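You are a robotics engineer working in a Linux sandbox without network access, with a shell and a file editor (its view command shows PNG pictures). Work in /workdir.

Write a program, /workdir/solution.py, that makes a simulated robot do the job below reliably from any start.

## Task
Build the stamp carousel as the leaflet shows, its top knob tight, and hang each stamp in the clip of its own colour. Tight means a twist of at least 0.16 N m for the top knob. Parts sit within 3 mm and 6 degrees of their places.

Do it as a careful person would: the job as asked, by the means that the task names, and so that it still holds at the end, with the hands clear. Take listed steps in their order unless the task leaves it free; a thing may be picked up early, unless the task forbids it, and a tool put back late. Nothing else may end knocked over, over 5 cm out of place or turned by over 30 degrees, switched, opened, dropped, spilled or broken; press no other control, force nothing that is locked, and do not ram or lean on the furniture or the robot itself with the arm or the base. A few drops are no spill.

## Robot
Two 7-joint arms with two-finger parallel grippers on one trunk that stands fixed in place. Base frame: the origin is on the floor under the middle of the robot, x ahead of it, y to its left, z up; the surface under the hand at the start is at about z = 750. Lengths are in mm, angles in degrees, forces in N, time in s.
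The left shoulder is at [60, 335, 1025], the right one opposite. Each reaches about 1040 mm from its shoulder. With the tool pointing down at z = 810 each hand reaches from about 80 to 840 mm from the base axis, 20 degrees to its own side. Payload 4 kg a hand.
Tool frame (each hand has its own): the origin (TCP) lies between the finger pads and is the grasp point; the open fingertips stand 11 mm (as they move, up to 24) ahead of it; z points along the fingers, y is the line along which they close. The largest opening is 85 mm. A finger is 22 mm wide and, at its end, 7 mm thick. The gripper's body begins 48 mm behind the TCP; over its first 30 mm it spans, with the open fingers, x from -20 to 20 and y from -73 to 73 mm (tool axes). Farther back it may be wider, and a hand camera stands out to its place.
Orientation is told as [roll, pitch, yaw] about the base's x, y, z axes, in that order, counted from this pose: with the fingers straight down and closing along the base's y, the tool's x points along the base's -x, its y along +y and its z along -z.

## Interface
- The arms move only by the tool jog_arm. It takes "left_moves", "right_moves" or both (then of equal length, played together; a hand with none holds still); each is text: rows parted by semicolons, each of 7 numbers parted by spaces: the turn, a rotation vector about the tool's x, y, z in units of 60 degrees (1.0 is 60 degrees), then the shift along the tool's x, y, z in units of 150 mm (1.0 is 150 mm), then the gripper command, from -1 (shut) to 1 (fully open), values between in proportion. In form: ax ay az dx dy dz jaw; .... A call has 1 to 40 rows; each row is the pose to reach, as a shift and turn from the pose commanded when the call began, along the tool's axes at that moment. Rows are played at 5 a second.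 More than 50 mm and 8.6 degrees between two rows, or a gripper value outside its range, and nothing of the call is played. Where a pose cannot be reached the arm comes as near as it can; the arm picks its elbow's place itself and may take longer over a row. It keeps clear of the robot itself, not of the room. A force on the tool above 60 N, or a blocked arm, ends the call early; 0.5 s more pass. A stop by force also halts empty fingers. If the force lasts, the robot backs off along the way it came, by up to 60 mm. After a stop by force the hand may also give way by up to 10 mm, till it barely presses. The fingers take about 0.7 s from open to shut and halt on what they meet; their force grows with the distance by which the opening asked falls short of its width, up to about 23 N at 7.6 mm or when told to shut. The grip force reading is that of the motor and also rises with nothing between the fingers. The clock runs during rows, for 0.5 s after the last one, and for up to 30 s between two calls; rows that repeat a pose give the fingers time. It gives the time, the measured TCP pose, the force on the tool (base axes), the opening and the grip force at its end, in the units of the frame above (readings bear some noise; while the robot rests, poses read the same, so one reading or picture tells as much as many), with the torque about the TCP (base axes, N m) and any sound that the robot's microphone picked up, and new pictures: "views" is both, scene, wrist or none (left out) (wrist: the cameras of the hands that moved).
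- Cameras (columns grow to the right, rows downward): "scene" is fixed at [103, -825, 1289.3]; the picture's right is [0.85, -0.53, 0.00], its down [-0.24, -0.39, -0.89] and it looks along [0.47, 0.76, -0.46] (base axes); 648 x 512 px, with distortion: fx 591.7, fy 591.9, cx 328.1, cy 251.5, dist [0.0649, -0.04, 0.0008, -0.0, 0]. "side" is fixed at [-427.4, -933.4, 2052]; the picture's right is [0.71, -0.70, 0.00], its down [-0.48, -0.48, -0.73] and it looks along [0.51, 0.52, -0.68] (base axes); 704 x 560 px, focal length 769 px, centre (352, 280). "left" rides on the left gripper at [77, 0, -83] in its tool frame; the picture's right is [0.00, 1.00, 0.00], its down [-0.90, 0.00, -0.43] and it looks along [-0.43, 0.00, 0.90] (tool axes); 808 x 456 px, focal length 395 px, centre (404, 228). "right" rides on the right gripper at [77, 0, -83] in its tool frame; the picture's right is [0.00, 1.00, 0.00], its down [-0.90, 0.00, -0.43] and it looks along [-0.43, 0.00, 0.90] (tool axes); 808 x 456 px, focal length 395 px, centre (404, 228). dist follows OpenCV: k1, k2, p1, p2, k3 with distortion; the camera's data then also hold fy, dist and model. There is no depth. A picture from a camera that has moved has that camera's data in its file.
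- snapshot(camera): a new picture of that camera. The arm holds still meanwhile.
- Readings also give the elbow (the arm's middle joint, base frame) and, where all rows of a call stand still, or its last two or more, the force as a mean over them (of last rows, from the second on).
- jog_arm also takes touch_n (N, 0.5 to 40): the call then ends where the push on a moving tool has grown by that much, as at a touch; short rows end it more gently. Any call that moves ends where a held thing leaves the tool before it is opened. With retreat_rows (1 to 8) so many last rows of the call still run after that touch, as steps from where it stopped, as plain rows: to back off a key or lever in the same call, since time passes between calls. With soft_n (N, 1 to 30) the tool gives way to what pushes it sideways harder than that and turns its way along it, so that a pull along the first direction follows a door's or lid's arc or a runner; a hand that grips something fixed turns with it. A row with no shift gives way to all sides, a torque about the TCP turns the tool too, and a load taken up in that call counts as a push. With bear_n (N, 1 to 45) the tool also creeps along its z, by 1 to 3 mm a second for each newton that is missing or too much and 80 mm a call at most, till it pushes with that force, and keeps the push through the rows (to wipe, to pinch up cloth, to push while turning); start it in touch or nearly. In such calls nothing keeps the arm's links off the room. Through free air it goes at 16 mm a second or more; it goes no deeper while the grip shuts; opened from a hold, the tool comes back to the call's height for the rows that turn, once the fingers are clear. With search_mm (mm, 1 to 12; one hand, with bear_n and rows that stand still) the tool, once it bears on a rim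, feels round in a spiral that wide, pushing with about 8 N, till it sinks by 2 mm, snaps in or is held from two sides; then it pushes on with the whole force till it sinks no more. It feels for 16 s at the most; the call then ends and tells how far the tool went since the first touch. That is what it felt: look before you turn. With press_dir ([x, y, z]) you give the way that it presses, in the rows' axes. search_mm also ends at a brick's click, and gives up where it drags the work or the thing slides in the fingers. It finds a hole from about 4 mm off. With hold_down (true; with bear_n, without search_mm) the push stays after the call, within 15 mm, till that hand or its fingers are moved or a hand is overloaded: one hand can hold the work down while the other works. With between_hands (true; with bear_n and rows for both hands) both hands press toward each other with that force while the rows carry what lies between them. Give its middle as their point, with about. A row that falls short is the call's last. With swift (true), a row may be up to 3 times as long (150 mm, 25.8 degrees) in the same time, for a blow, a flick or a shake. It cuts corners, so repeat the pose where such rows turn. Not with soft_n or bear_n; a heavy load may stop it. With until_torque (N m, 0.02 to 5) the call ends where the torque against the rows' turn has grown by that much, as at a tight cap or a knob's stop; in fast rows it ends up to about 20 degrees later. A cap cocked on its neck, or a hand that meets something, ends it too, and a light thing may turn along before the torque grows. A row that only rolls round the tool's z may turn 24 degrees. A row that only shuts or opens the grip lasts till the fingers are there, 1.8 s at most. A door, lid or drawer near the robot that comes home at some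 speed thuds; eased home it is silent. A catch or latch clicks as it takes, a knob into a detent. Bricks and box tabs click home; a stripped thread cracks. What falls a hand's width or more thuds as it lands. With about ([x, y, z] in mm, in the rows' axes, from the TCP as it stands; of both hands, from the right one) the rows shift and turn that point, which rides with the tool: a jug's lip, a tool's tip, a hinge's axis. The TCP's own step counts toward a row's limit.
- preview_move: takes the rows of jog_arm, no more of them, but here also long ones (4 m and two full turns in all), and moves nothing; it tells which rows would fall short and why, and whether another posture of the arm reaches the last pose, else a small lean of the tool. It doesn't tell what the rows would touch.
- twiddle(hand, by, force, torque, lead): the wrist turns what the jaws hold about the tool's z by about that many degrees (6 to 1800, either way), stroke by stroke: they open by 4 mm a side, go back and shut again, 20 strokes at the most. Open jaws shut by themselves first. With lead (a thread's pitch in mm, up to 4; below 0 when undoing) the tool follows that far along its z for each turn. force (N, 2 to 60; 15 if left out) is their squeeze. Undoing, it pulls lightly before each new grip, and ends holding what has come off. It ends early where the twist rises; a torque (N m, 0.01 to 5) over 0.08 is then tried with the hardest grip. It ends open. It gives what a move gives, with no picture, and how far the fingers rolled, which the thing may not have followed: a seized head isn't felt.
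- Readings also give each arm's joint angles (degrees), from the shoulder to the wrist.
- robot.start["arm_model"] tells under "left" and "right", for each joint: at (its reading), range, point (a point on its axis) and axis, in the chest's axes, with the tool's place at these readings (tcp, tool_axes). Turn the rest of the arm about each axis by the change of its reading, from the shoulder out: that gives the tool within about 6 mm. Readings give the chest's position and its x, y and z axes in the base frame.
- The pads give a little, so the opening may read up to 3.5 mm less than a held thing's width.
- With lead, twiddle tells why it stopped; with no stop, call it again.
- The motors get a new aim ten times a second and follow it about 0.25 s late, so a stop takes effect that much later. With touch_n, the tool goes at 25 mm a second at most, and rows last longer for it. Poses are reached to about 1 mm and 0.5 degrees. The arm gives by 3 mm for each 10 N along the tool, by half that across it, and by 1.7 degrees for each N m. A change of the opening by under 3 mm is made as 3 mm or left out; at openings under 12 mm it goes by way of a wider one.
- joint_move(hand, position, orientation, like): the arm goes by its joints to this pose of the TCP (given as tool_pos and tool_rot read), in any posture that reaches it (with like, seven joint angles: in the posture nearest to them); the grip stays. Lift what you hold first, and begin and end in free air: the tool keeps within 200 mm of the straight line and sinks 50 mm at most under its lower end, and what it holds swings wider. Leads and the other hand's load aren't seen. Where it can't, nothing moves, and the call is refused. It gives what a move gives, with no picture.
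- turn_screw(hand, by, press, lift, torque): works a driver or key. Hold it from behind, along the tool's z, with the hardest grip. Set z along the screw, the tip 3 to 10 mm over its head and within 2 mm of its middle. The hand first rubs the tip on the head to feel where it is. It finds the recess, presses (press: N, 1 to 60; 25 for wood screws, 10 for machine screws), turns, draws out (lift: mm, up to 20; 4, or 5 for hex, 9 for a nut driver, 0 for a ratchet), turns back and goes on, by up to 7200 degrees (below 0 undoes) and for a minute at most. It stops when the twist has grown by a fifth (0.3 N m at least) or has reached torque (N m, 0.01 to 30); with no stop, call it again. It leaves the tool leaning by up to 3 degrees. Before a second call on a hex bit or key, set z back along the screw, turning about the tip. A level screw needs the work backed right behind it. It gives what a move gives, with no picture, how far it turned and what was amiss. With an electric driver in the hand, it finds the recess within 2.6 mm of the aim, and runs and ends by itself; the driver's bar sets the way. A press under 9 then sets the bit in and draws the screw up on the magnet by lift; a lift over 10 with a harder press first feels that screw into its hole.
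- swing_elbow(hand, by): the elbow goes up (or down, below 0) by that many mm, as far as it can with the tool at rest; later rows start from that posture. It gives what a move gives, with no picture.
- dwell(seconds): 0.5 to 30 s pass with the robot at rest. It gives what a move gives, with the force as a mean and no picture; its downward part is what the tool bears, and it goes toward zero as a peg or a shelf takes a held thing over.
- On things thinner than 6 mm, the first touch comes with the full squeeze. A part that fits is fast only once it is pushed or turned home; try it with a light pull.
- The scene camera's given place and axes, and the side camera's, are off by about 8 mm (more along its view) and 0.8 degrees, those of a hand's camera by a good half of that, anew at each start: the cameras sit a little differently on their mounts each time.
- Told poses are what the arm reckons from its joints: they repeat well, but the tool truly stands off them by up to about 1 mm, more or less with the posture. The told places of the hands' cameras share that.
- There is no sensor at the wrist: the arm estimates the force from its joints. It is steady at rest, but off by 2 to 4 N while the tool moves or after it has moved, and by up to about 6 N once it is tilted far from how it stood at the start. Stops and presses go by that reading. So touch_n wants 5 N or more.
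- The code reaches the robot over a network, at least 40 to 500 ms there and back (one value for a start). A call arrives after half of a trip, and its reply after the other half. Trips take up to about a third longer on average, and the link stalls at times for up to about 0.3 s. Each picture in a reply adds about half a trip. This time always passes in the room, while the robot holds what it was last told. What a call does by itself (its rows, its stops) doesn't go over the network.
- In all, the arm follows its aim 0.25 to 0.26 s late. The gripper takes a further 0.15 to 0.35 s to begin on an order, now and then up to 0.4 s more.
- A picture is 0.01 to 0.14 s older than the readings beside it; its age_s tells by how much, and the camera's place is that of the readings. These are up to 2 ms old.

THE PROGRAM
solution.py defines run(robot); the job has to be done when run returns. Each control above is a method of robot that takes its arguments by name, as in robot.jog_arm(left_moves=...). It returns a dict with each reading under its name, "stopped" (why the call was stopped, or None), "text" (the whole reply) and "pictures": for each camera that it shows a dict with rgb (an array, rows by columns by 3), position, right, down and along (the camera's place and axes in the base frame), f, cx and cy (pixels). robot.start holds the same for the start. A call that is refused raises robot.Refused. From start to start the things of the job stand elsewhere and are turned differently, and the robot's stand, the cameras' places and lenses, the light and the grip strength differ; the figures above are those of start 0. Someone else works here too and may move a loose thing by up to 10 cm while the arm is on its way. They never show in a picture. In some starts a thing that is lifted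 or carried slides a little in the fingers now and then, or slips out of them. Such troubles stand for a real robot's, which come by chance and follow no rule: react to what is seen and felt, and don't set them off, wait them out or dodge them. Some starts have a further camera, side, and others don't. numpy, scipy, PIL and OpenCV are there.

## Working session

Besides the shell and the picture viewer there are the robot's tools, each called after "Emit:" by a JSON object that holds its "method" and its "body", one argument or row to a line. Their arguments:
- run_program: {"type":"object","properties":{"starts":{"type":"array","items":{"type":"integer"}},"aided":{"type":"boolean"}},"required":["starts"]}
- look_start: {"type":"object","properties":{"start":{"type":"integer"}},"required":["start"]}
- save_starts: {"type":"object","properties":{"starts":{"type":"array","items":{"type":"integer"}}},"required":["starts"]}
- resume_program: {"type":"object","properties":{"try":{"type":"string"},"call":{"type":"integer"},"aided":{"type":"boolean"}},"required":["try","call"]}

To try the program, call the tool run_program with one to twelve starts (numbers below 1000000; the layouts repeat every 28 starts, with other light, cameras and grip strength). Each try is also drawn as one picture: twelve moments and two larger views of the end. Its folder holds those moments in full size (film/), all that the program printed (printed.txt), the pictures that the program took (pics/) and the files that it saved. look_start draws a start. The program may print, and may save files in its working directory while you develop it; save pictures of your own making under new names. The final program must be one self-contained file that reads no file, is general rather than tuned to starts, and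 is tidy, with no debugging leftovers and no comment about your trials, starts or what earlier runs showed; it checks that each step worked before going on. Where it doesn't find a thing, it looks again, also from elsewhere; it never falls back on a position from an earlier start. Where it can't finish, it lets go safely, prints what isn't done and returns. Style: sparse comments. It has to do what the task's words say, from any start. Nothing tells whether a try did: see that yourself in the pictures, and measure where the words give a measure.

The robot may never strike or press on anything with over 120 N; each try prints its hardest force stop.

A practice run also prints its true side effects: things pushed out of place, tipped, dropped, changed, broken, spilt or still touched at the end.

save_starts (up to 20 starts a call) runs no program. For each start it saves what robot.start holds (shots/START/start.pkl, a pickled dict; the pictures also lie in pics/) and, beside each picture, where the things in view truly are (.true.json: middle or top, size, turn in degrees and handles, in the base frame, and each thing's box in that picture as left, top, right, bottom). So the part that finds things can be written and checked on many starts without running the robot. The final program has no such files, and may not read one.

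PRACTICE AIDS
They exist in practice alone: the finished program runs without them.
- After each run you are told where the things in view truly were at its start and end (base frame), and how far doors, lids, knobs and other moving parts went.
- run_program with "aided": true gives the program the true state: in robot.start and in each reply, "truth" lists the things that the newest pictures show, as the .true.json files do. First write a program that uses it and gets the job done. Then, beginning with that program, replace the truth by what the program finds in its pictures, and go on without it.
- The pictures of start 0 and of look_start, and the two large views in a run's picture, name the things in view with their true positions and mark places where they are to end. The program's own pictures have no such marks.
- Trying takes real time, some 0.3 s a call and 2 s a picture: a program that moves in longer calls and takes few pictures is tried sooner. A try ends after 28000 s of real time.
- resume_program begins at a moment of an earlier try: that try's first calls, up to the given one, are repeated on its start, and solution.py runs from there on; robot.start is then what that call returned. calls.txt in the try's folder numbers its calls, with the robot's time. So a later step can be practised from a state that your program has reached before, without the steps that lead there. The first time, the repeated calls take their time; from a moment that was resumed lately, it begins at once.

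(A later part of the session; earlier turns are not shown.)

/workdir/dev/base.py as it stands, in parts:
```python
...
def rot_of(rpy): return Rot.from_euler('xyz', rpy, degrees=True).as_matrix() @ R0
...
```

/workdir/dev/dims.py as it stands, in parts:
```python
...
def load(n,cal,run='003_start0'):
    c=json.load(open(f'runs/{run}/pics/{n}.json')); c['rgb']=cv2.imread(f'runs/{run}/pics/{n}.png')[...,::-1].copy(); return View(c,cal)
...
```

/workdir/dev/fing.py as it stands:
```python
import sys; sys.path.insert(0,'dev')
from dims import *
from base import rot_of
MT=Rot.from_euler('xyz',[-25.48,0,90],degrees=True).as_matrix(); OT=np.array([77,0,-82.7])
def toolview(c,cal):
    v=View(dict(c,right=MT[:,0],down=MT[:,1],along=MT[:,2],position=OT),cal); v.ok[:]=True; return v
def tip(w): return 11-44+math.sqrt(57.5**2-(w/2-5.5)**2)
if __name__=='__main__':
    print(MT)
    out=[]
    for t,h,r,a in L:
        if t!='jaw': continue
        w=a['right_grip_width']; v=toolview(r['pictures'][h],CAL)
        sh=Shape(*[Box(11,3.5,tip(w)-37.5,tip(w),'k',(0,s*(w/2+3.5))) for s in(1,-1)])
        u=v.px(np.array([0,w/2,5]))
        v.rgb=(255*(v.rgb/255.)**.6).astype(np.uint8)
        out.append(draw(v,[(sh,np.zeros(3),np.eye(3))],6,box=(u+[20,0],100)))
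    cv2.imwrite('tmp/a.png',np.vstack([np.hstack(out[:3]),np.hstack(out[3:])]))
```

View /workdir/tmp/a.png

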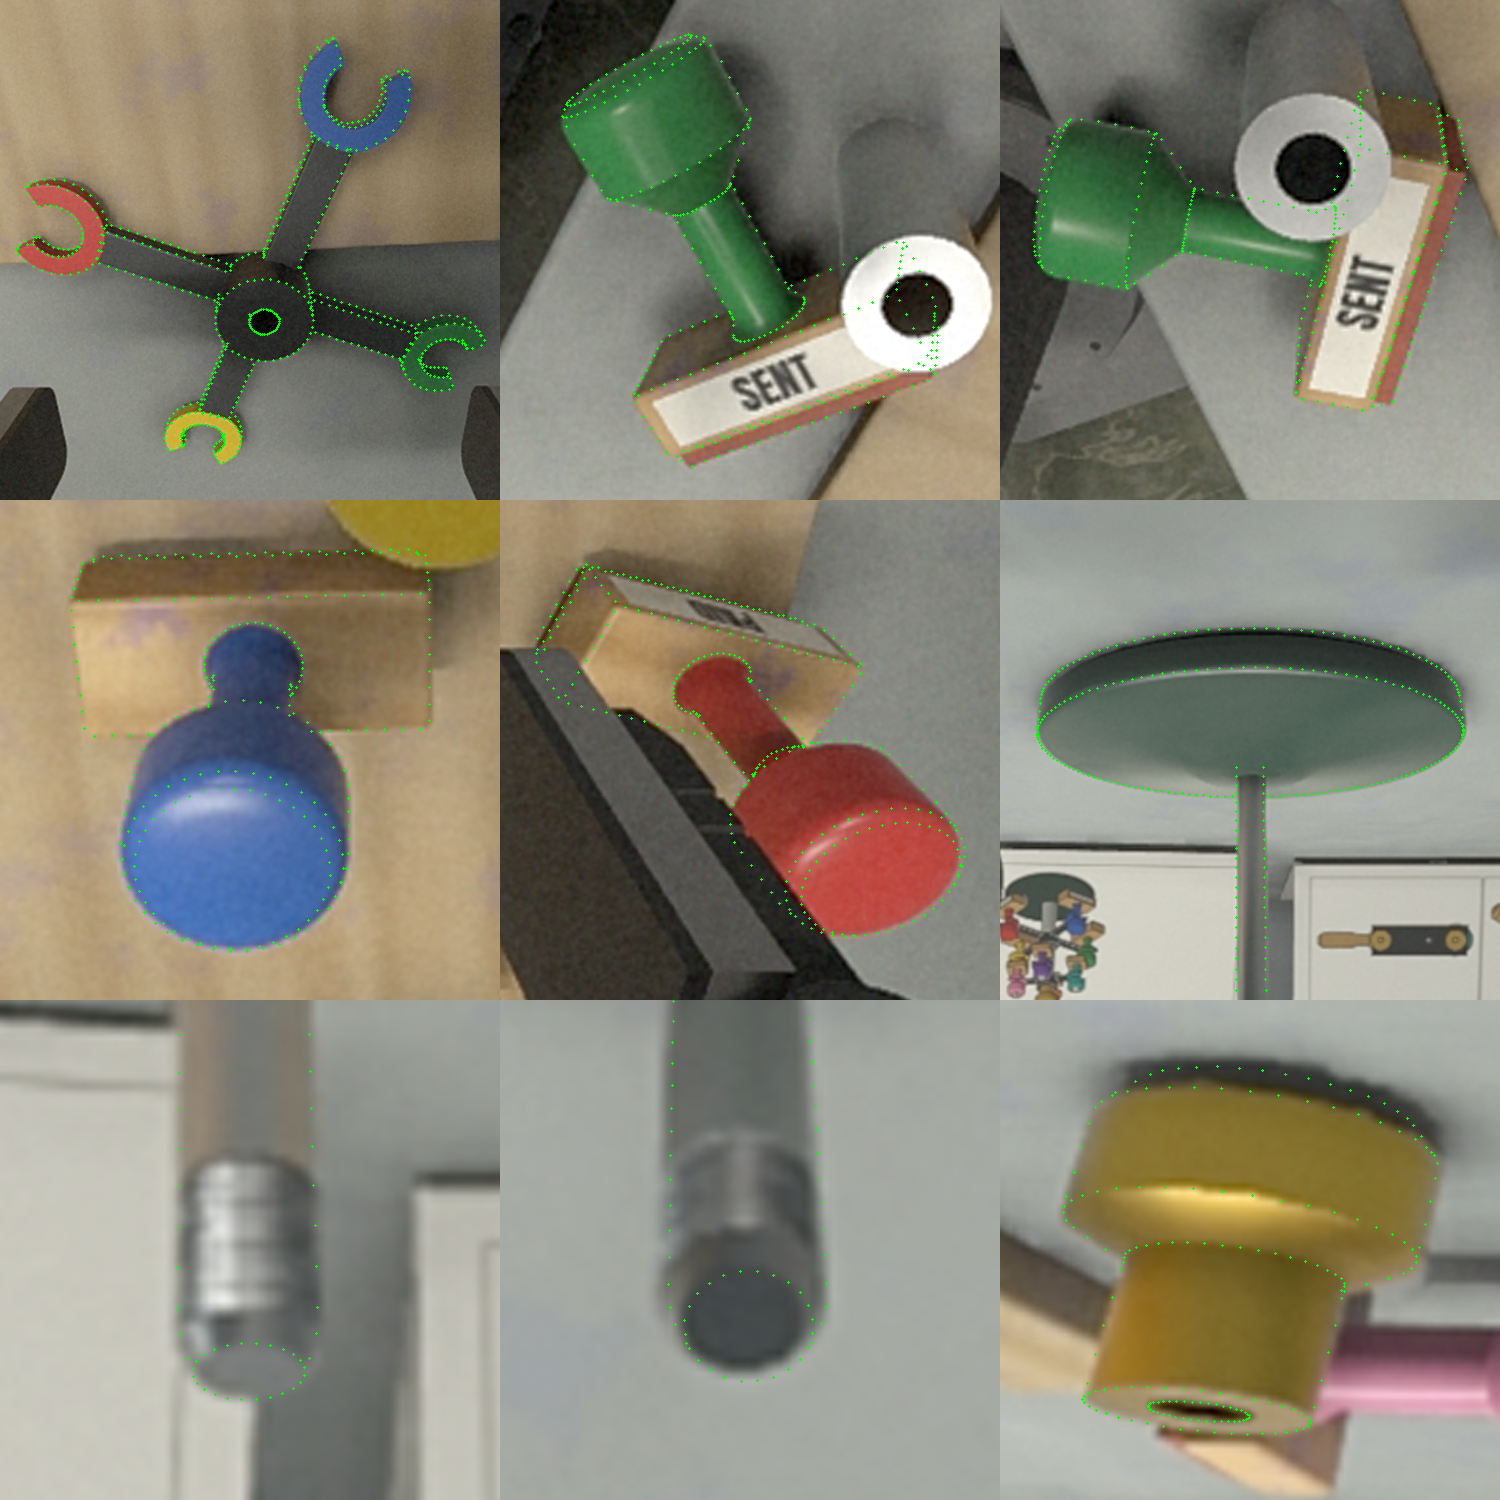

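View /workdir/tmp/b.png

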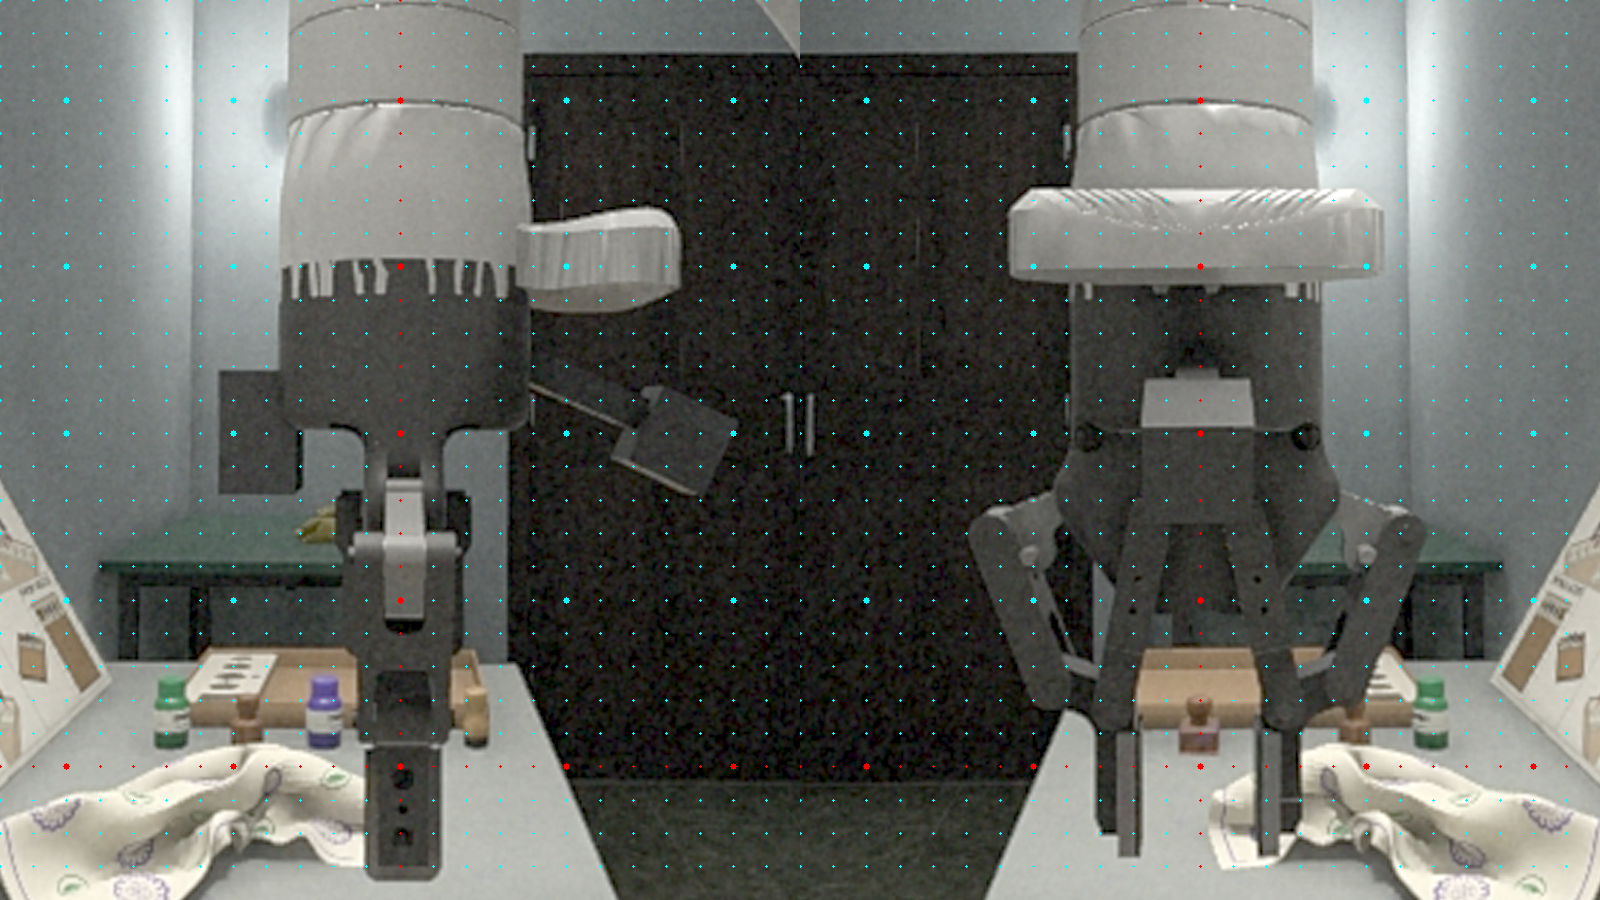

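```bash
cd /workdir
cat > dev/kin0.py <<'EOF'
import sys,pickle,re; sys.path.insert(0,'dev')
from base import *
d=pickle.load(open('shots/0/start.pkl','rb'))
def mk(h):
    m=d['arm_model'][h]; A=np.array(m['axis']); P=np.array(m['point'])+d['chest position']; at=np.array(m['at']); T0=np.array(m['tool_axes']).T; t0=np.array(m['tcp'])+d['chest position']
    def fk(q):
        Rs=Rot.from_rotvec(A/np.linalg.norm(A,axis=1)[:,None]*np.radians(q-at)[:,None]).as_matrix(); R=np.eye(3); t=np.zeros(3); ax=[];pt=[]
        for k in range(7):
            ax.append(R@A[k]); pt.append(R@P[k]+t); t=t+R@(P[k]-Rs[k]@P[k]); R=R@Rs[k]
        p=R@t0+t; ax=np.array(ax); pt=np.array(pt)
        return p,R@T0,np.vstack([np.cross(ax,p-pt).T,ax.T]),pt
    return fk
FK={h:mk(h) for h in('left','right')}
for run in('003','004','005'):
  last={h:(np.array(d[h+'_joint angles']),np.array(d[h+'_tool_pos']),rot_of(d[h+'_tool_rot'])) for h in FK}
  for line in open(f'runs/{run}_start0/printed.txt'):
    m=re.match(r'(left|right) t .* got (\[.*?\]) (\[.*?\]) .* (\[[^\[]*\])$',line)
    if not m: continue
    h=m[1]; p=np.array(eval(m[2])); R=rot_of(eval(m[3])); qq=np.array(eval(m[4])); q,p0,R0_=last[h]; q=q.copy(); rv=Rot.from_matrix(R@R0_.T).as_rotvec()
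    for t in np.linspace(0,1,30):
        for _ in range(2):
            a,B,J,pt=FK[h](q); e=np.r_[p0+(p-p0)*t-a,Rot.from_matrix(Rot.from_rotvec(rv*t).as_matrix()@R0_@B.T).as_rotvec()]
            q+=np.degrees(np.linalg.pinv(J)@e)
    if abs(qq[6])<174 and abs(last[h][0][6])<174 and np.linalg.norm(p-p0)+100*np.linalg.norm(rv)>50: print(run,h,(FK[h](qq)[0]-p).round(1),'pinv-err',(q-qq).round(0)[[0,2,6]],'dq',(qq-last[h][0]).round(0)[[0,2,6]],'j3',qq[2])
    last[h]=(qq,p,R)
EOF
python3 dev/kin0.py
```

```text
003 right [-0.1  0.4 -0.1] pinv-err [-0.  0.  0.] dq [-14.   7.  14.] j3 -38.2
003 right [-0.2  0.7 -0.2] pinv-err [0. 0. 0.] dq [-4.  1. 10.] j3 -37.0
003 right [-0.8  0.6 -1.2] pinv-err [0. 0. 0.] dq [ -1.   6. -10.] j3 -31.1
003 right [-0.4  0.3 -0.5] pinv-err [0. 0. 0.] dq [13. -3. -2.] j3 -33.9
003 right [-0.1  0.4 -0.3] pinv-err [0. 0. 0.] dq [  1.   6. -11.] j3 -28.0
003 right [-0.5 -0.3 -0.1] pinv-err [-1. -1. -1.] dq [12. -2.  2.] j3 -29.6
003 right [0.2 0.5 0.5] pinv-err [0. 0. 0.] dq [  2.   6. -14.] j3 -23.7
003 right [ 0.2 -0.1 -0.1] pinv-err [0. 0. 0.] dq [-13. -11.  23.] j3 -35.0
003 right [ 0.1 -0.1 -0.2] pinv-err [0. 0. 0.] dq [  8.   3. -10.] j3 -32.2
003 right [0.4 0.4 0.2] pinv-err [-0. -0. -0.] dq [-27.  -1.  15.] j3 -33.4
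003 right [-0.4 -0.1 -0.1] pinv-err [0. 1. 1.] dq [ 17.  -5. -21.] j3 -38.4
003 right [ 0.5 -0.  -0.1] pinv-err [1. 1. 0.] dq [-23.  -7.  27.] j3 -45.5
003 left [-0.2 -0.  -0.5] pinv-err [1. 1. 1.] dq [2. 4. 1.] j3 -17.1
003 left [-0.4 -0.   0.2] pinv-err [ 0. -0. -0.] dq [-4. -3. -5.] j3 -19.8
003 left [ 0.2 -0.5 -0. ] pinv-err [-1. -1. -0.] dq [ 14.  -1. -17.] j3 -20.7
003 left [-0.6 -0.2 -0.1] pinv-err [1. 1. 1.] dq [ 7. -3. -3.] j3 -23.7
003 left [-0.2 -0.1  0.2] pinv-err [-0. -1. -0.] dq [16.  5. -2.] j3 -18.6
004 right [-0.2  1.2 -0.2] pinv-err [0. 0. 1.] dq [-7. 20.  2.] j3 -25.4
004 right [-0.3 -0.2 -0.1] pinv-err [0. 0. 0.] dq [ 23.   6. -16.] j3 -19.7
004 right [-0.2  0.1 -0.3] pinv-err [0. 0. 0.] dq [-29. -13.  31.] j3 -32.9
004 right [-0.4 -0.1 -0.4] pinv-err [ 0. -0.  0.] dq [ 6. -2. 10.] j3 -34.9
004 right [-0.  -1.   0.2] pinv-err [-0. -1. -0.] dq [ 11.   7. -23.] j3 -27.8
004 right [-0.3  0.8  0.6] pinv-err [-0. -0. -0.] dq [13. -1. 16.] j3 -28.7
004 right [0.4 0.4 0.6] pinv-err [-2. -4. -2.] dq [-19.  -6.  -6.] j3 -34.2
004 right [0.  0.5 0.2] pinv-err [0. 0. 0.] dq [-8. -2. -2.] j3 -36.4
004 right [-0.4 -0.6 -0.6] pinv-err [0. 0. 0.] dq [  8.  14. -53.] j3 -21.9
004 right [0.3 0.4 0.2] pinv-err [0. 0. 0.] dq [  9.  14. -54.] j3 -8.0
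004 right [-0.1  0.8 -0.4] pinv-err [0. 0. 0.] dq [  9.  13. -54.] j3 5.4
004 right [-0.2  0.1 -0. ] pinv-err [-1. -2. -1.] dq [ 10.  15. -53.] j3 20.8
004 right [-0.6  0.2 -0.1] pinv-err [0. 0. 0.] dq [-24. -17.  66.] j3 3.7
004 right [-0.5  0.  -0.1] pinv-err [0. 0. 0.] dq [-18. -26.  68.] j3 -21.9
004 right [-0.1  0.3 -0.3] pinv-err [0. 0. 0.] dq [-3. -4.  4.] j3 -25.7
004 right [ 0.1 -0.1  0.4] pinv-err [-0. -0. -0.] dq [ 25.   3. -17.] j3 -22.7
004 right [-0.6  0.5 -0.4] pinv-err [-0. -0. -0.] dq [ -8. -20.  80.] j3 -42.9
004 right [-0.2  0.5 -0.1] pinv-err [-0. -0. -0.] dq [ 11.  -4. -24.] j3 -46.9
005 left [-0.2 -0.6  0.4] pinv-err [1. 1. 0.] dq [ 0.  1. -4.] j3 -19.5
005 left [-0.3 -0.4 -0.1] pinv-err [0. 0. 0.] dq [ 1. -3.  2.] j3 -96.4
005 left [-0.3  0.1 -0.4] pinv-err [ 1. -3. -2.] dq [ -6.  -2. -43.] j3 -98.5
005 left [-0.  -0.4  0.1] pinv-err [ 0. -0. -0.] dq [ 4. -6. 42.] j3 -105.0
005 right [-0.   0.5  0.5] pinv-err [-0. -0. -0.] dq [ 4. 10. -9.] j3 -41.4
005 right [-0.6  0.5 -0.2] pinv-err [ -7. -10.  -4.] dq [ 20.  22. -27.] j3 -19.8
005 right [-0.9  0.9 -0.8] pinv-err [ 3.  4. -1.] dq [ 10.   7. -54.] j3 -12.7
005 right [ 0.2  0.4 -0.4] pinv-err [ 4. 10.  5.] dq [-35. -40.  92.] j3 -52.9
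005 right [-0.1  1.3  0.2] pinv-err [-0. -0. -0.] dq [ 5.  5. 10.] j3 -47.7
005 right [ 0.   0.2 -0.9] pinv-err [-1. -1. -0.] dq [  7.  20. -83.] j3 -27.8
005 right [ 0.   1.3 -0.1] pinv-err [0. 1. 0.] dq [  8.  19. -82.] j3 -9.0
005 right [-0.6  0.8  0.2] pinv-err [0. 1. 1.] dq [-23. -26.  81.] j3 -34.9
005 right [-0.4  0.3 -0.7] pinv-err [-0. -0. -0.] dq [-13. -23.  77.] j3 -58.1
005 right [-0.4 -0.2 -0.5] pinv-err [-0. -1. -0.] dq [ 13.  24. -76.] j3 -33.9
```

```bash
cd /workdir; ls -la . dev runs tmp | head -120; cat dev/base.py; cat dev/kin0.py
```

```text
.:
total 84
drwxr-xr-x  8 agent agent  4096 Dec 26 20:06 .
drwxr-xr-x 22 root  root   4096 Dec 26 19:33 ..
-rw-r--r--  1 agent agent 44650 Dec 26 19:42 all_truth.txt
drwxr-xr-x  2 agent agent  4096 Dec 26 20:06 dev
drwxr-xr-x  2 agent agent  4096 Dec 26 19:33 pics
drwxr-xr-x  5 agent agent  4096 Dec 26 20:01 runs
drwxr-xr-x 30 agent agent  4096 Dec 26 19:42 shots
-rw-r--r--  1 agent agent  3496 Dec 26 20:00 solution.py
drwxr-xr-x  3 agent agent  4096 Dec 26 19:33 start0
drwxr-xr-x  2 agent agent  4096 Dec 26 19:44 tmp

dev:
total 56
drwxr-xr-x 2 agent agent 4096 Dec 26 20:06 .
drwxr-xr-x 8 agent agent 4096 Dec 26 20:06 ..
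-rw-r--r-- 1 agent agent 2762 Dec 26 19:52 ba0.py
-rw-r--r-- 1 agent agent 1725 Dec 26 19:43 base.py
-rw-r--r-- 1 agent agent 5701 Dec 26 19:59 dims.py
-rw-r--r-- 1 agent agent 3431 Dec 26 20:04 dims2.py
-rw-r--r-- 1 agent agent 5601 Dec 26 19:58 eng0.py
-rw-r--r-- 1 agent agent  853 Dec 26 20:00 fing.py
-rw-r--r-- 1 agent agent 1077 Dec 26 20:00 fing2.py
-rw-r--r-- 1 agent agent 1678 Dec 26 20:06 kin0.py
-rw-r--r-- 1 agent agent 1271 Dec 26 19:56 meas.py
-rw-r--r-- 1 agent agent 3585 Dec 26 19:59 ortho0.py

runs:
total 20
drwxr-xr-x 5 agent agent 4096 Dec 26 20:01 .
drwxr-xr-x 8 agent agent 4096 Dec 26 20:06 ..
drwxr-xr-x 4 agent agent 4096 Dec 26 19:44 003_start0
drwxr-xr-x 4 agent agent 4096 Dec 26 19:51 004_start0
drwxr-xr-x 4 agent agent 4096 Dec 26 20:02 005_start0

tmp:
total 17176
drwxr-xr-x 2 agent agent    4096 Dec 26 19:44 .
drwxr-xr-x 8 agent agent    4096 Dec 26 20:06 ..
-rw-r--r-- 1 agent agent 2143668 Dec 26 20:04 a.png
-rw-r--r-- 1 agent agent 1890182 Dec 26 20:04 b.png
-rw-r--r-- 1 agent agent 3095595 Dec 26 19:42 scenes0.png
-rw-r--r-- 1 agent agent 2886009 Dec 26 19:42 scenes12.png
-rw-r--r-- 1 agent agent 2774477 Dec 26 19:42 scenes18.png
-rw-r--r-- 1 agent agent 1924926 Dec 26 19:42 scenes24.png
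-rw-r--r-- 1 agent agent 2852042 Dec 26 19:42 scenes6.png
import math, time, pickle
import numpy as np
import cv2
from scipy.spatial.transform import Rotation as Rot
R0 = np.diag([-1.0, 1.0, -1.0])
def rot_of(rpy): return Rot.from_euler('xyz', rpy, degrees=True).as_matrix() @ R0
def rpy_of(R): return Rot.from_matrix(R @ R0).as_euler('xyz', degrees=True)
class Arm:
    def __init__(s, robot, name):
        s.robot, s.name = robot, name
        s.read(robot.start); s.jaw = 1.0
    def read(s, r):
        s.r = r
        s.p = np.array(r[s.name + '_tool_pos'], float); s.R = rot_of(r[s.name + '_tool_rot'])
    def rows(s, way, step=45., astep=8.):
        rows = []; p0, R0_ = s.p, s.R
        for p, R, jaw in way:
            p = np.array(p, float)
            rv = Rot.from_matrix(R0_.T @ R).as_rotvec()
            n = max(1, math.ceil(np.linalg.norm(p - p0) / step), math.ceil(np.degrees(np.linalg.norm(rv)) / astep))
            for i in range(1, n + 1):
                pi = p0 + (p - p0) * i / n; Ri = R0_ @ Rot.from_rotvec(rv * i / n).as_matrix()
                rows.append([*(Rot.from_matrix(s.R.T @ Ri).as_rotvec(degrees=True) / 60), *(s.R.T @ (pi - s.p) / 150), jaw])
            p0, R0_ = p, R
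        return ';'.join(' '.join('%.5f' % v for v in r) for r in rows)
    def go(s, p, R=None, jaw=None, step=45., astep=8., **kw):
        if R is None: R = s.R
        if jaw is not None: s.jaw = jaw
        r = s.robot.jog_arm(**{s.name + '_moves': s.rows([(p, R, s.jaw)], step, astep)}, **kw)
        s.read(r)
        print(s.name, 't', r['time'], 'want', np.round(p, 1), np.round(rpy_of(R), 1), 'got', r[s.name + '_tool_pos'], r[s.name + '_tool_rot'], r['stopped'], r[s.name + '_ft_force'], r[s.name + '_grip_width'], r[s.name + '_joint angles'])
        return r
import sys,pickle,re; sys.path.insert(0,'dev')
from base import *
d=pickle.load(open('shots/0/start.pkl','rb'))
def mk(h):
    m=d['arm_model'][h]; A=np.array(m['axis']); P=np.array(m['point'])+d['chest position']; at=np.array(m['at']); T0=np.array(m['tool_axes']).T; t0=np.array(m['tcp'])+d['chest position']
    def fk(q):
        Rs=Rot.from_rotvec(A/np.linalg.norm(A,axis=1)[:,None]*np.radians(q-at)[:,None]).as_matrix(); R=np.eye(3); t=np.zeros(3); ax=[];pt=[]
        for k in range(7):
            ax.append(R@A[k]); pt.append(R@P[k]+t); t=t+R@(P[k]-Rs[k]@P[k]); R=R@Rs[k]
        p=R@t0+t; ax=np.array(ax); pt=np.array(pt)
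        return p,R@T0,np.vstack([np.cross(ax,p-pt).T,ax.T]),pt
    return fk
FK={h:mk(h) for h in('left','right')}
for run in('003','004','005'):
  last={h:(np.array(d[h+'_joint angles']),np.array(d[h+'_tool_pos']),rot_of(d[h+'_tool_rot'])) for h in FK}
  for line in open(f'runs/{run}_start0/printed.txt'):
    m=re.match(r'(left|right) t .* got (\[.*?\]) (\[.*?\]) .* (\[[^\[]*\])$',line)
    if not m: continue
    h=m[1]; p=np.array(eval(m[2])); R=rot_of(eval(m[3])); qq=np.array(eval(m[4])); q,p0,R0_=last[h]; q=q.copy(); rv=Rot.from_matrix(R@R0_.T).as_rotvec()
    for t in np.linspace(0,1,30):
        for _ in range(2):
            a,B,J,pt=FK[h](q); e=np.r_[p0+(p-p0)*t-a,Rot.from_matrix(Rot.from_rotvec(rv*t).as_matrix()@R0_@B.T).as_rotvec()]
            q+=np.degrees(np.linalg.pinv(J)@e)
    if abs(qq[6])<174 and abs(last[h][0][6])<174 and np.linalg.norm(p-p0)+100*np.linalg.norm(rv)>50: print(run,h,(FK[h](qq)[0]-p).round(1),'pinv-err',(q-qq).round(0)[[0,2,6]],'dq',(qq-last[h][0]).round(0)[[0,2,6]],'j3',qq[2])
    last[h]=(qq,p,R)
```

```bash
cd /workdir; cat dev/eng0.py; cat dev/dims2.py; cat dev/fing2.py
```

```text
import math
import numpy as np, cv2
from scipy.spatial.transform import Rotation as Rot
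def unit(v): return v/np.maximum(np.linalg.norm(v,axis=-1,keepdims=True),1e-9)
class Lathe:
    def __init__(s, profile, paint, at=(0,0), mouth=0., facing=0., sides=40):
        s.paint, s.at, s.mouth, s.facing = paint, np.array([*at,0.]), math.radians(mouth), math.radians(facing)
        pr=np.array(profile,float); s.pr=pr
        a=s.facing+np.linspace(s.mouth,2*math.pi-s.mouth,sides+1)
        s.grid=s.at+np.stack([np.outer(np.cos(a),pr[:,0]),np.outer(np.sin(a),pr[:,0]),np.tile(pr[:,1],(len(a),1))],-1)
        s.open=mouth>0
    def gap(s,P):
        q=P-s.at; r=np.hypot(q[...,0],q[...,1]); z=q[...,2]
        if not hasattr(s,'tab'):
            s.z0=s.pr[:,1].min()-3; s.r1=s.pr[:,0].max()+3; s.z1=s.pr[:,1].max()+3
            im=np.zeros((int((s.z1-s.z0)*5)+1,int(s.r1*5)+1),np.uint8)
            cv2.fillPoly(im,[np.rint((s.pr-[0,s.z0])*5).astype(np.int32)],1)
            s.tab=(cv2.distanceTransform(1-im,cv2.DIST_L2,5)-cv2.distanceTransform(im,cv2.DIST_L2,5)+im)/5
        rc,zc=np.minimum(r,s.r1),np.clip(z,s.z0,s.z1)
        d=s.tab[((zc-s.z0)*5).astype(int),(rc*5).astype(int)]+np.hypot(r-rc,z-zc)
        if s.open:
            c,sn=math.cos(s.facing),math.sin(s.facing); u=q[...,0]*c+q[...,1]*sn; v=abs(q[...,1]*c-q[...,0]*sn)
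            d=np.maximum(d,u*math.sin(s.mouth)-v*math.cos(s.mouth))
        return d
class Box:
    open=False
    def __init__(s,hx,hy,z0,z1,paint,at=(0,0)):
        s.paint=paint; s.c=np.array([*at,(z0+z1)/2]); s.h=np.array([hx,hy,(z1-z0)/2])
        s.grid=s.c+s.h*np.array([[[0,0,-1],[x,y,-1],[x,y,1],[0,0,1]] for x,y in((1,-1),(1,1),(-1,1),(-1,-1),(1,-1))],float)
    def gap(s,P):
        q=abs(P-s.c)-s.h
        return np.linalg.norm(np.maximum(q,0),axis=-1)+np.minimum(q.max(-1),0)
class Shape:
    def __init__(s,*solids,pitch=2.5):
        s.solids=solids; E=[]
        for k,b in enumerate(solids):
            G=b.grid; N=unit(np.cross(G[1:,1:]-G[:-1,:-1],G[:-1,1:]-G[1:,:-1]))
            closed=np.allclose(G[0,0],G[0,-1]); ni,nj=N.shape[:2]
            def add(a,c,n1,n2):
                L=np.linalg.norm(c-a)
                if L<1e-6 or n1@n2>0.99999: return
                m=max(1,round(L/pitch))
                for t in (np.arange(m)+.5)/m: E.append([*(a+(c-a)*t),*((c-a)/L),*n1,*n2,k])
            for i in range(ni):
                for j in range(nj):
                    if j or closed: add(G[i,j],G[i+1,j],N[i,j-1],N[i,j])
                    if i or not b.open: add(G[i,j],G[i,j+1],N[i-1,j],N[i,j])
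            if b.open:
                for j in range(nj):
                    add(G[0,j],G[0,j+1],N[0,j],unit(G[0,0]-G[1,0])); add(G[-1,j],G[-1,j+1],N[-1,j],unit(G[-1,0]-G[-2,0]))
        E=np.array(E); s.P,s.T,s.N1,s.N2,s.K=E[:,:3],E[:,3:6],E[:,6:9],E[:,9:12],E[:,12].astype(int)
        s.sharp=(s.N1*s.N2).sum(1)<0.8
        s.keep=s.gap(s.P)>-0.4
        s.size=np.ptp(s.P,axis=0).max()
    def gap(s,P): return np.min([b.gap(P) for b in s.solids],0)
    def outline(s,eye):
        d=eye-s.P; f1=(s.N1*d).sum(1)>0; f2=(s.N2*d).sum(1)>0
        i=np.flatnonzero(((f1!=f2)|(s.sharp&f1&f2))&s.keep)
        t=np.r_[1.5,3,np.arange(5,70,2.5)]
        hid=s.gap(s.P[i,None]+unit(d[i])[:,None]*t[:,None]).min(1)<-0.35
        i=i[~hid]; return i,(f1!=f2)[i]
class View:
    def __init__(s,c,cal=np.zeros(6)):
        u,_,vt=np.linalg.svd(np.array([c['right'],c['down'],c['along']]).T)
        s.M0,s.o0,s.f,s.c=u@vt,np.array(c['position'],float),c['f'],np.array([c['cx'],c['cy']])-.5
        s.rgb=c['rgb']; s.im=cv2.GaussianBlur(c['rgb'].astype(np.float32),(0,0),0.6); s.mount(cal)
        s.ok=np.ones(s.rgb.shape[:2],bool); s.ok[285:,:295]=0; s.ok[285:,520:]=0
    def mount(s,x): s.o=s.o0+s.M0@x[:3]; s.M=s.M0@Rot.from_rotvec(np.radians(x[3:6])).as_matrix()
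    def px(s,P):
        q=(P-s.o)@s.M; return q[...,:2]/np.maximum(q[...,2:],1)*s.f+s.c
    def edges(s,P,T,reach):
        u=s.px(P); t=s.px(P+T*.5)-u; L=np.linalg.norm(t,axis=1); t=unit(t); n=t[:,::-1]*[1,-1]
        k=np.arange(-reach-2,reach+3)
        q=(u[:,None,None]+n[:,None,None]*k[:,None,None]+t[:,None,None]*np.array([-1,0,1.])[:,None]).astype(np.float32)
        pr=cv2.remap(s.im,q[...,0].reshape(len(u),-1),q[...,1].reshape(len(u),-1),cv2.INTER_LINEAR,borderMode=cv2.BORDER_REPLICATE).reshape(len(u),len(k),3,3).mean(2)
        g=pr[:,2:]-pr[:,:-2]; g=g+(g-g.mean(-1,keepdims=True))*0.7
        m=np.linalg.norm(g,axis=-1)/(pr.mean((1,2))[:,None]+25)
        a,b,c=m[:,:-2],m[:,1:-1],m[:,2:]; kk=k[2:-2]
        sc=np.where((b>=a)&(b>c),np.sqrt(b)*np.exp(-.5*(kk/(reach*.8))**2),0)
        j=sc.argmax(1); r=np.arange(len(u)); a,b,c=a[r,j],b[r,j],c[r,j]
        d=kk[j]+(a-c)/np.minimum(2*(a-2*b+c),-1e-6)
        ui=np.rint(u).astype(int); H,W=s.ok.shape
        ok=(ui[:,0]>2)&(ui[:,0]<W-3)&(ui[:,1]>2)&(ui[:,1]<H-3); ok&=s.ok[ui[:,1].clip(0,H-1),ui[:,0].clip(0,W-1)]
        w=np.clip((b-0.05)/0.25,0,1)*(sc[r,j]>0)*ok
        return u+n*np.clip(d,-reach-1,reach+1)[:,None],n,w
def draw(v,items,scale=4,pad=12,box=None):
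    U=[v.px(p+sh.P[sh.outline(R.T@(v.o-p))[0]]@R.T) for sh,p,R in items]; U=np.vstack(U)
    H,W=v.rgb.shape[:2]
    if box is None:
        c=(U.min(0)+U.max(0))/2; h=np.ptp(U,axis=0).max()/2+pad
    else: c,h=box
    s=scale*100/h/2*1.0
    A=np.array([[s,0,scale*50-c[0]*s],[0,s,scale*50-c[1]*s]])
    im=cv2.warpAffine((255*(v.rgb/255.)**.7).astype(np.uint8),A,(scale*100,scale*100),flags=cv2.INTER_CUBIC)
    for u in U@A[:,:2].T+A[:,2]: cv2.circle(im,(int(round(u[0])),int(round(u[1]))),1,(0,255,0),-1)
    return im[...,::-1]
import sys; sys.path.insert(0,'dev')
from fing import *
from base import rot_of
L5=pickle.load(open('runs/005_start0/log.pkl','rb'))
def segs(w):
    S=[]
    for s in(1,-1):
        zt=tip(w)-0.7; zb=tip(w)-37.5; yi=w/2-.25; yo=w/2+7.6; xt=9.5; xb=11.1
        c=lambda x,y,z:np.array([x,s*(y-0.5*(z-zt)/37.5),z])
        S+=[(c(xt,yi,zt),c(xt,yo,zt)),(c(xt,yo,zt),c(xt+(xb-xt)*.2,yo,zt+(zb-zt)*.2)),(c(xt,yi,zt),c(-xt,yi,zt)),(c(-xt,yi,zt),c(-xb,yi,zb))]
    t=np.linspace(.12,.88,12)[:,None]
    return np.vstack([a+(b-a)*t for a,b in S]),np.vstack([np.tile(unit(b-a),(12,1)) for a,b in S])
TV=[toolview(r['pictures'][h],np.zeros(6)) for t,h,r,a in L5[:10]]
P,T=segs(85.1); cal=np.zeros(6)
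for reach in (20,12,6,3,2):
    obs=[(v,*v.edges(P,T,reach)) for v in TV]
    def f(x):
        for v in TV: v.mount(x)
        return np.concatenate([((v.px(P)-u)*n).sum(1)*k for v,u,n,k in obs]+[x[3:]*5])
    cal=least_squares(f,cal,loss='cauchy',f_scale=reach/4).x; f(cal)
print('left pads',cal.round(2))
VL=[View(r['pictures'][h],cal) for t,h,r,a in L5[:10]]+[load(n+'_left',cal) for n in('016','018','019','020')]
out=[]
d=dict(hole=4.25,hub=14,h=17,R=64,ro=14,ri=8,w=5,a0=0,a1=5,c0=0,c1=5,mouth=45)
Rw=Rot.from_euler('y',5,degrees=True).as_matrix()@Z(-111)
sh,I,_=fitdims(wheel,d,[],[(np.array([656,271,765])-Rw[:,2]*8.5,Rw,ALL)],VL,(8,6,4))
sh,I,_=fitdims(wheel,d,['R','ro','ri','mouth','hub','hole','h','w','c1'],[(I[0][0],I[0][1],ALL)],VL,(3,2,2)); out+=[draw(VL[5],[(sh,*I[0][:2])],5)]
d=dict(rx=22,ry=9.3,z1=3,bx=23.5,by=10.5,z2=16,col=6.5,z3=18.5,n=5,z4=39,z5=45.5,r=12.5,z6=57,rt=10,H=60)
Rp=Z(57-90-90+0)@Rot.from_euler('x',-92,degrees=True).as_matrix()
Rp=Z(57)@Rot.from_euler('x',-92,degrees=True).as_matrix()
inst=[([403,318,758],Z(-106),FLAT),([466,284,758],Z(-93),FLAT),([513,262,758],Z(92),FLAT),(np.array([339,191,763])-Rp[:,2]*30,Rp,ALL)]
sh,I,c2=fitdims(stamp,d,[],inst,VL,(8,5,3),cal=cal)
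sh,I,c2=fitdims(stamp,d,['rx','ry','z1','bx','by','z2','n','z4','z5','r','z6','rt'],[(p,R,m) for p,R,m in I],VL,(3,2,2),cal=c2)
out+=[draw(VL[k],[(sh,*I[j][:2])],5) for k,j in((7,3),(8,3),(11,2),(12,0))]
VF=[View(r['pictures'][h],CAL) for t,h,r,a in L5 if t=='foot']
d=dict(R=60,z1=8,R2=58.5,z2=9.5,z3=15,r=3.8,z4=165,rt=2.8,H=167.5); sh,I,_=fitdims(foot,d,list(d),[([592,-52.5,750],Z(0),FLAT)],VF,(3,2,2))
out+=[draw(VF[2],[(sh,*I[0][:2])],5,box=(VF[2].px(np.array([592,-52.5,760])),130))]+[draw(v,[(sh,*I[0][:2])],5,box=(v.px(np.array([592,-52.5,910])),30)) for v in (VF[0],VF[3])]
d=dict(hd=10,ri=4,n=9,z1=12,r=14.8,z2=16,z3=26,rt=12,H=29); sh,I,_=fitdims(knob,d,['n','z1','r','z2'],[([566.7,-176,779],np.diag([1,-1,-1.]),[1,1,1,0,0,0])],VF,(3,2,2)); out+=[draw(VF[2],[(sh,*I[0][:2])],5)]
cv2.imwrite('tmp/a.png',np.vstack([np.hstack(out[i:i+3]) for i in(0,3,6)]))
out=[]
for t,h,r,a in L5[-2:]:
    v=View(r['pictures'][h],c2); R=rot_of(a['right_tool_rot']); p=np.array(a['right_tool_pos']); e=0 if not out else 1
    U,W=np.meshgrid(np.arange(-120,120,.3),np.arange(-230,40,.3)); u=v.px(p+U[...,None]*R[:,e]+W[...,None]*R[:,2]).astype(np.float32)
    im=(255*(cv2.remap(v.rgb,u[...,0],u[...,1],cv2.INTER_CUBIC)/255.)**.55).astype(np.uint8).copy()
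    for a_ in range(-120,120,10):
        for b_ in range(-230,40,10): cv2.circle(im,(int((a_+120)/.3),int((b_+230)/.3)),3 if a_%50==0 and b_%50==0 else 1,(255,0,0) if a_==0 or b_==0 else (0,255,255),-1)
    out.append(im[...,::-1])
cv2.imwrite('tmp/b.png',np.hstack(out))
import sys; sys.path.insert(0,'dev')
from fing import *
J=[(a['right_grip_width'],toolview(r['pictures'][h],CAL)) for t,h,r,a in L if t in('jaw','cal','knob')]
def segs(d,w):
    S=[]
    for s in(1,-1):
        zt=tip(w)+d[0]; zb=tip(w)-37.5+d[1]; yi=w/2+d[2]; yo=w/2+d[3]; xt=d[4]; xb=d[5]; k=d[6]
        c=lambda x,y,z:np.array([x,s*(y+k*(z-zt)/37.5),z])
        S+=[(c(xt,yi,zt),c(xt,yo,zt)),(c(xt,yo,zt),c(xt+(xb-xt)*.2,yo,zt+(zb-zt)*.2)),(c(xt,yi,zt),c(-xt,yi,zt)),(c(-xt,yi,zt),c(-xb,yi,zb))]
    t=np.linspace(.12,.88,12)[:,None]
    return np.vstack([a+(b-a)*t for a,b in S]),np.vstack([np.tile(unit(b-a),(12,1)) for a,b in S])
d=np.array([0,0,0,6.6,9.5,11,0.])
for reach in (6,4,3,2,2):
    obs=[(w,v,*v.edges(*segs(d,w),reach)) for w,v in J if w>20]
    f=lambda d:np.concatenate([((v.px(segs(d,w)[0])-u)*n).sum(1)*k for w,v,u,n,k in obs]+[[d[1]]])
    s=least_squares(f,d,loss='cauchy',f_scale=reach/5); d=s.x; print(d.round(2),np.median(abs(s.fun[s.fun!=0])))
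for w,v,u,n,k in obs: print(w,np.median((((v.px(segs(d,w)[0])-u)*n).sum(1)).reshape(8,12),1).round(2))
```

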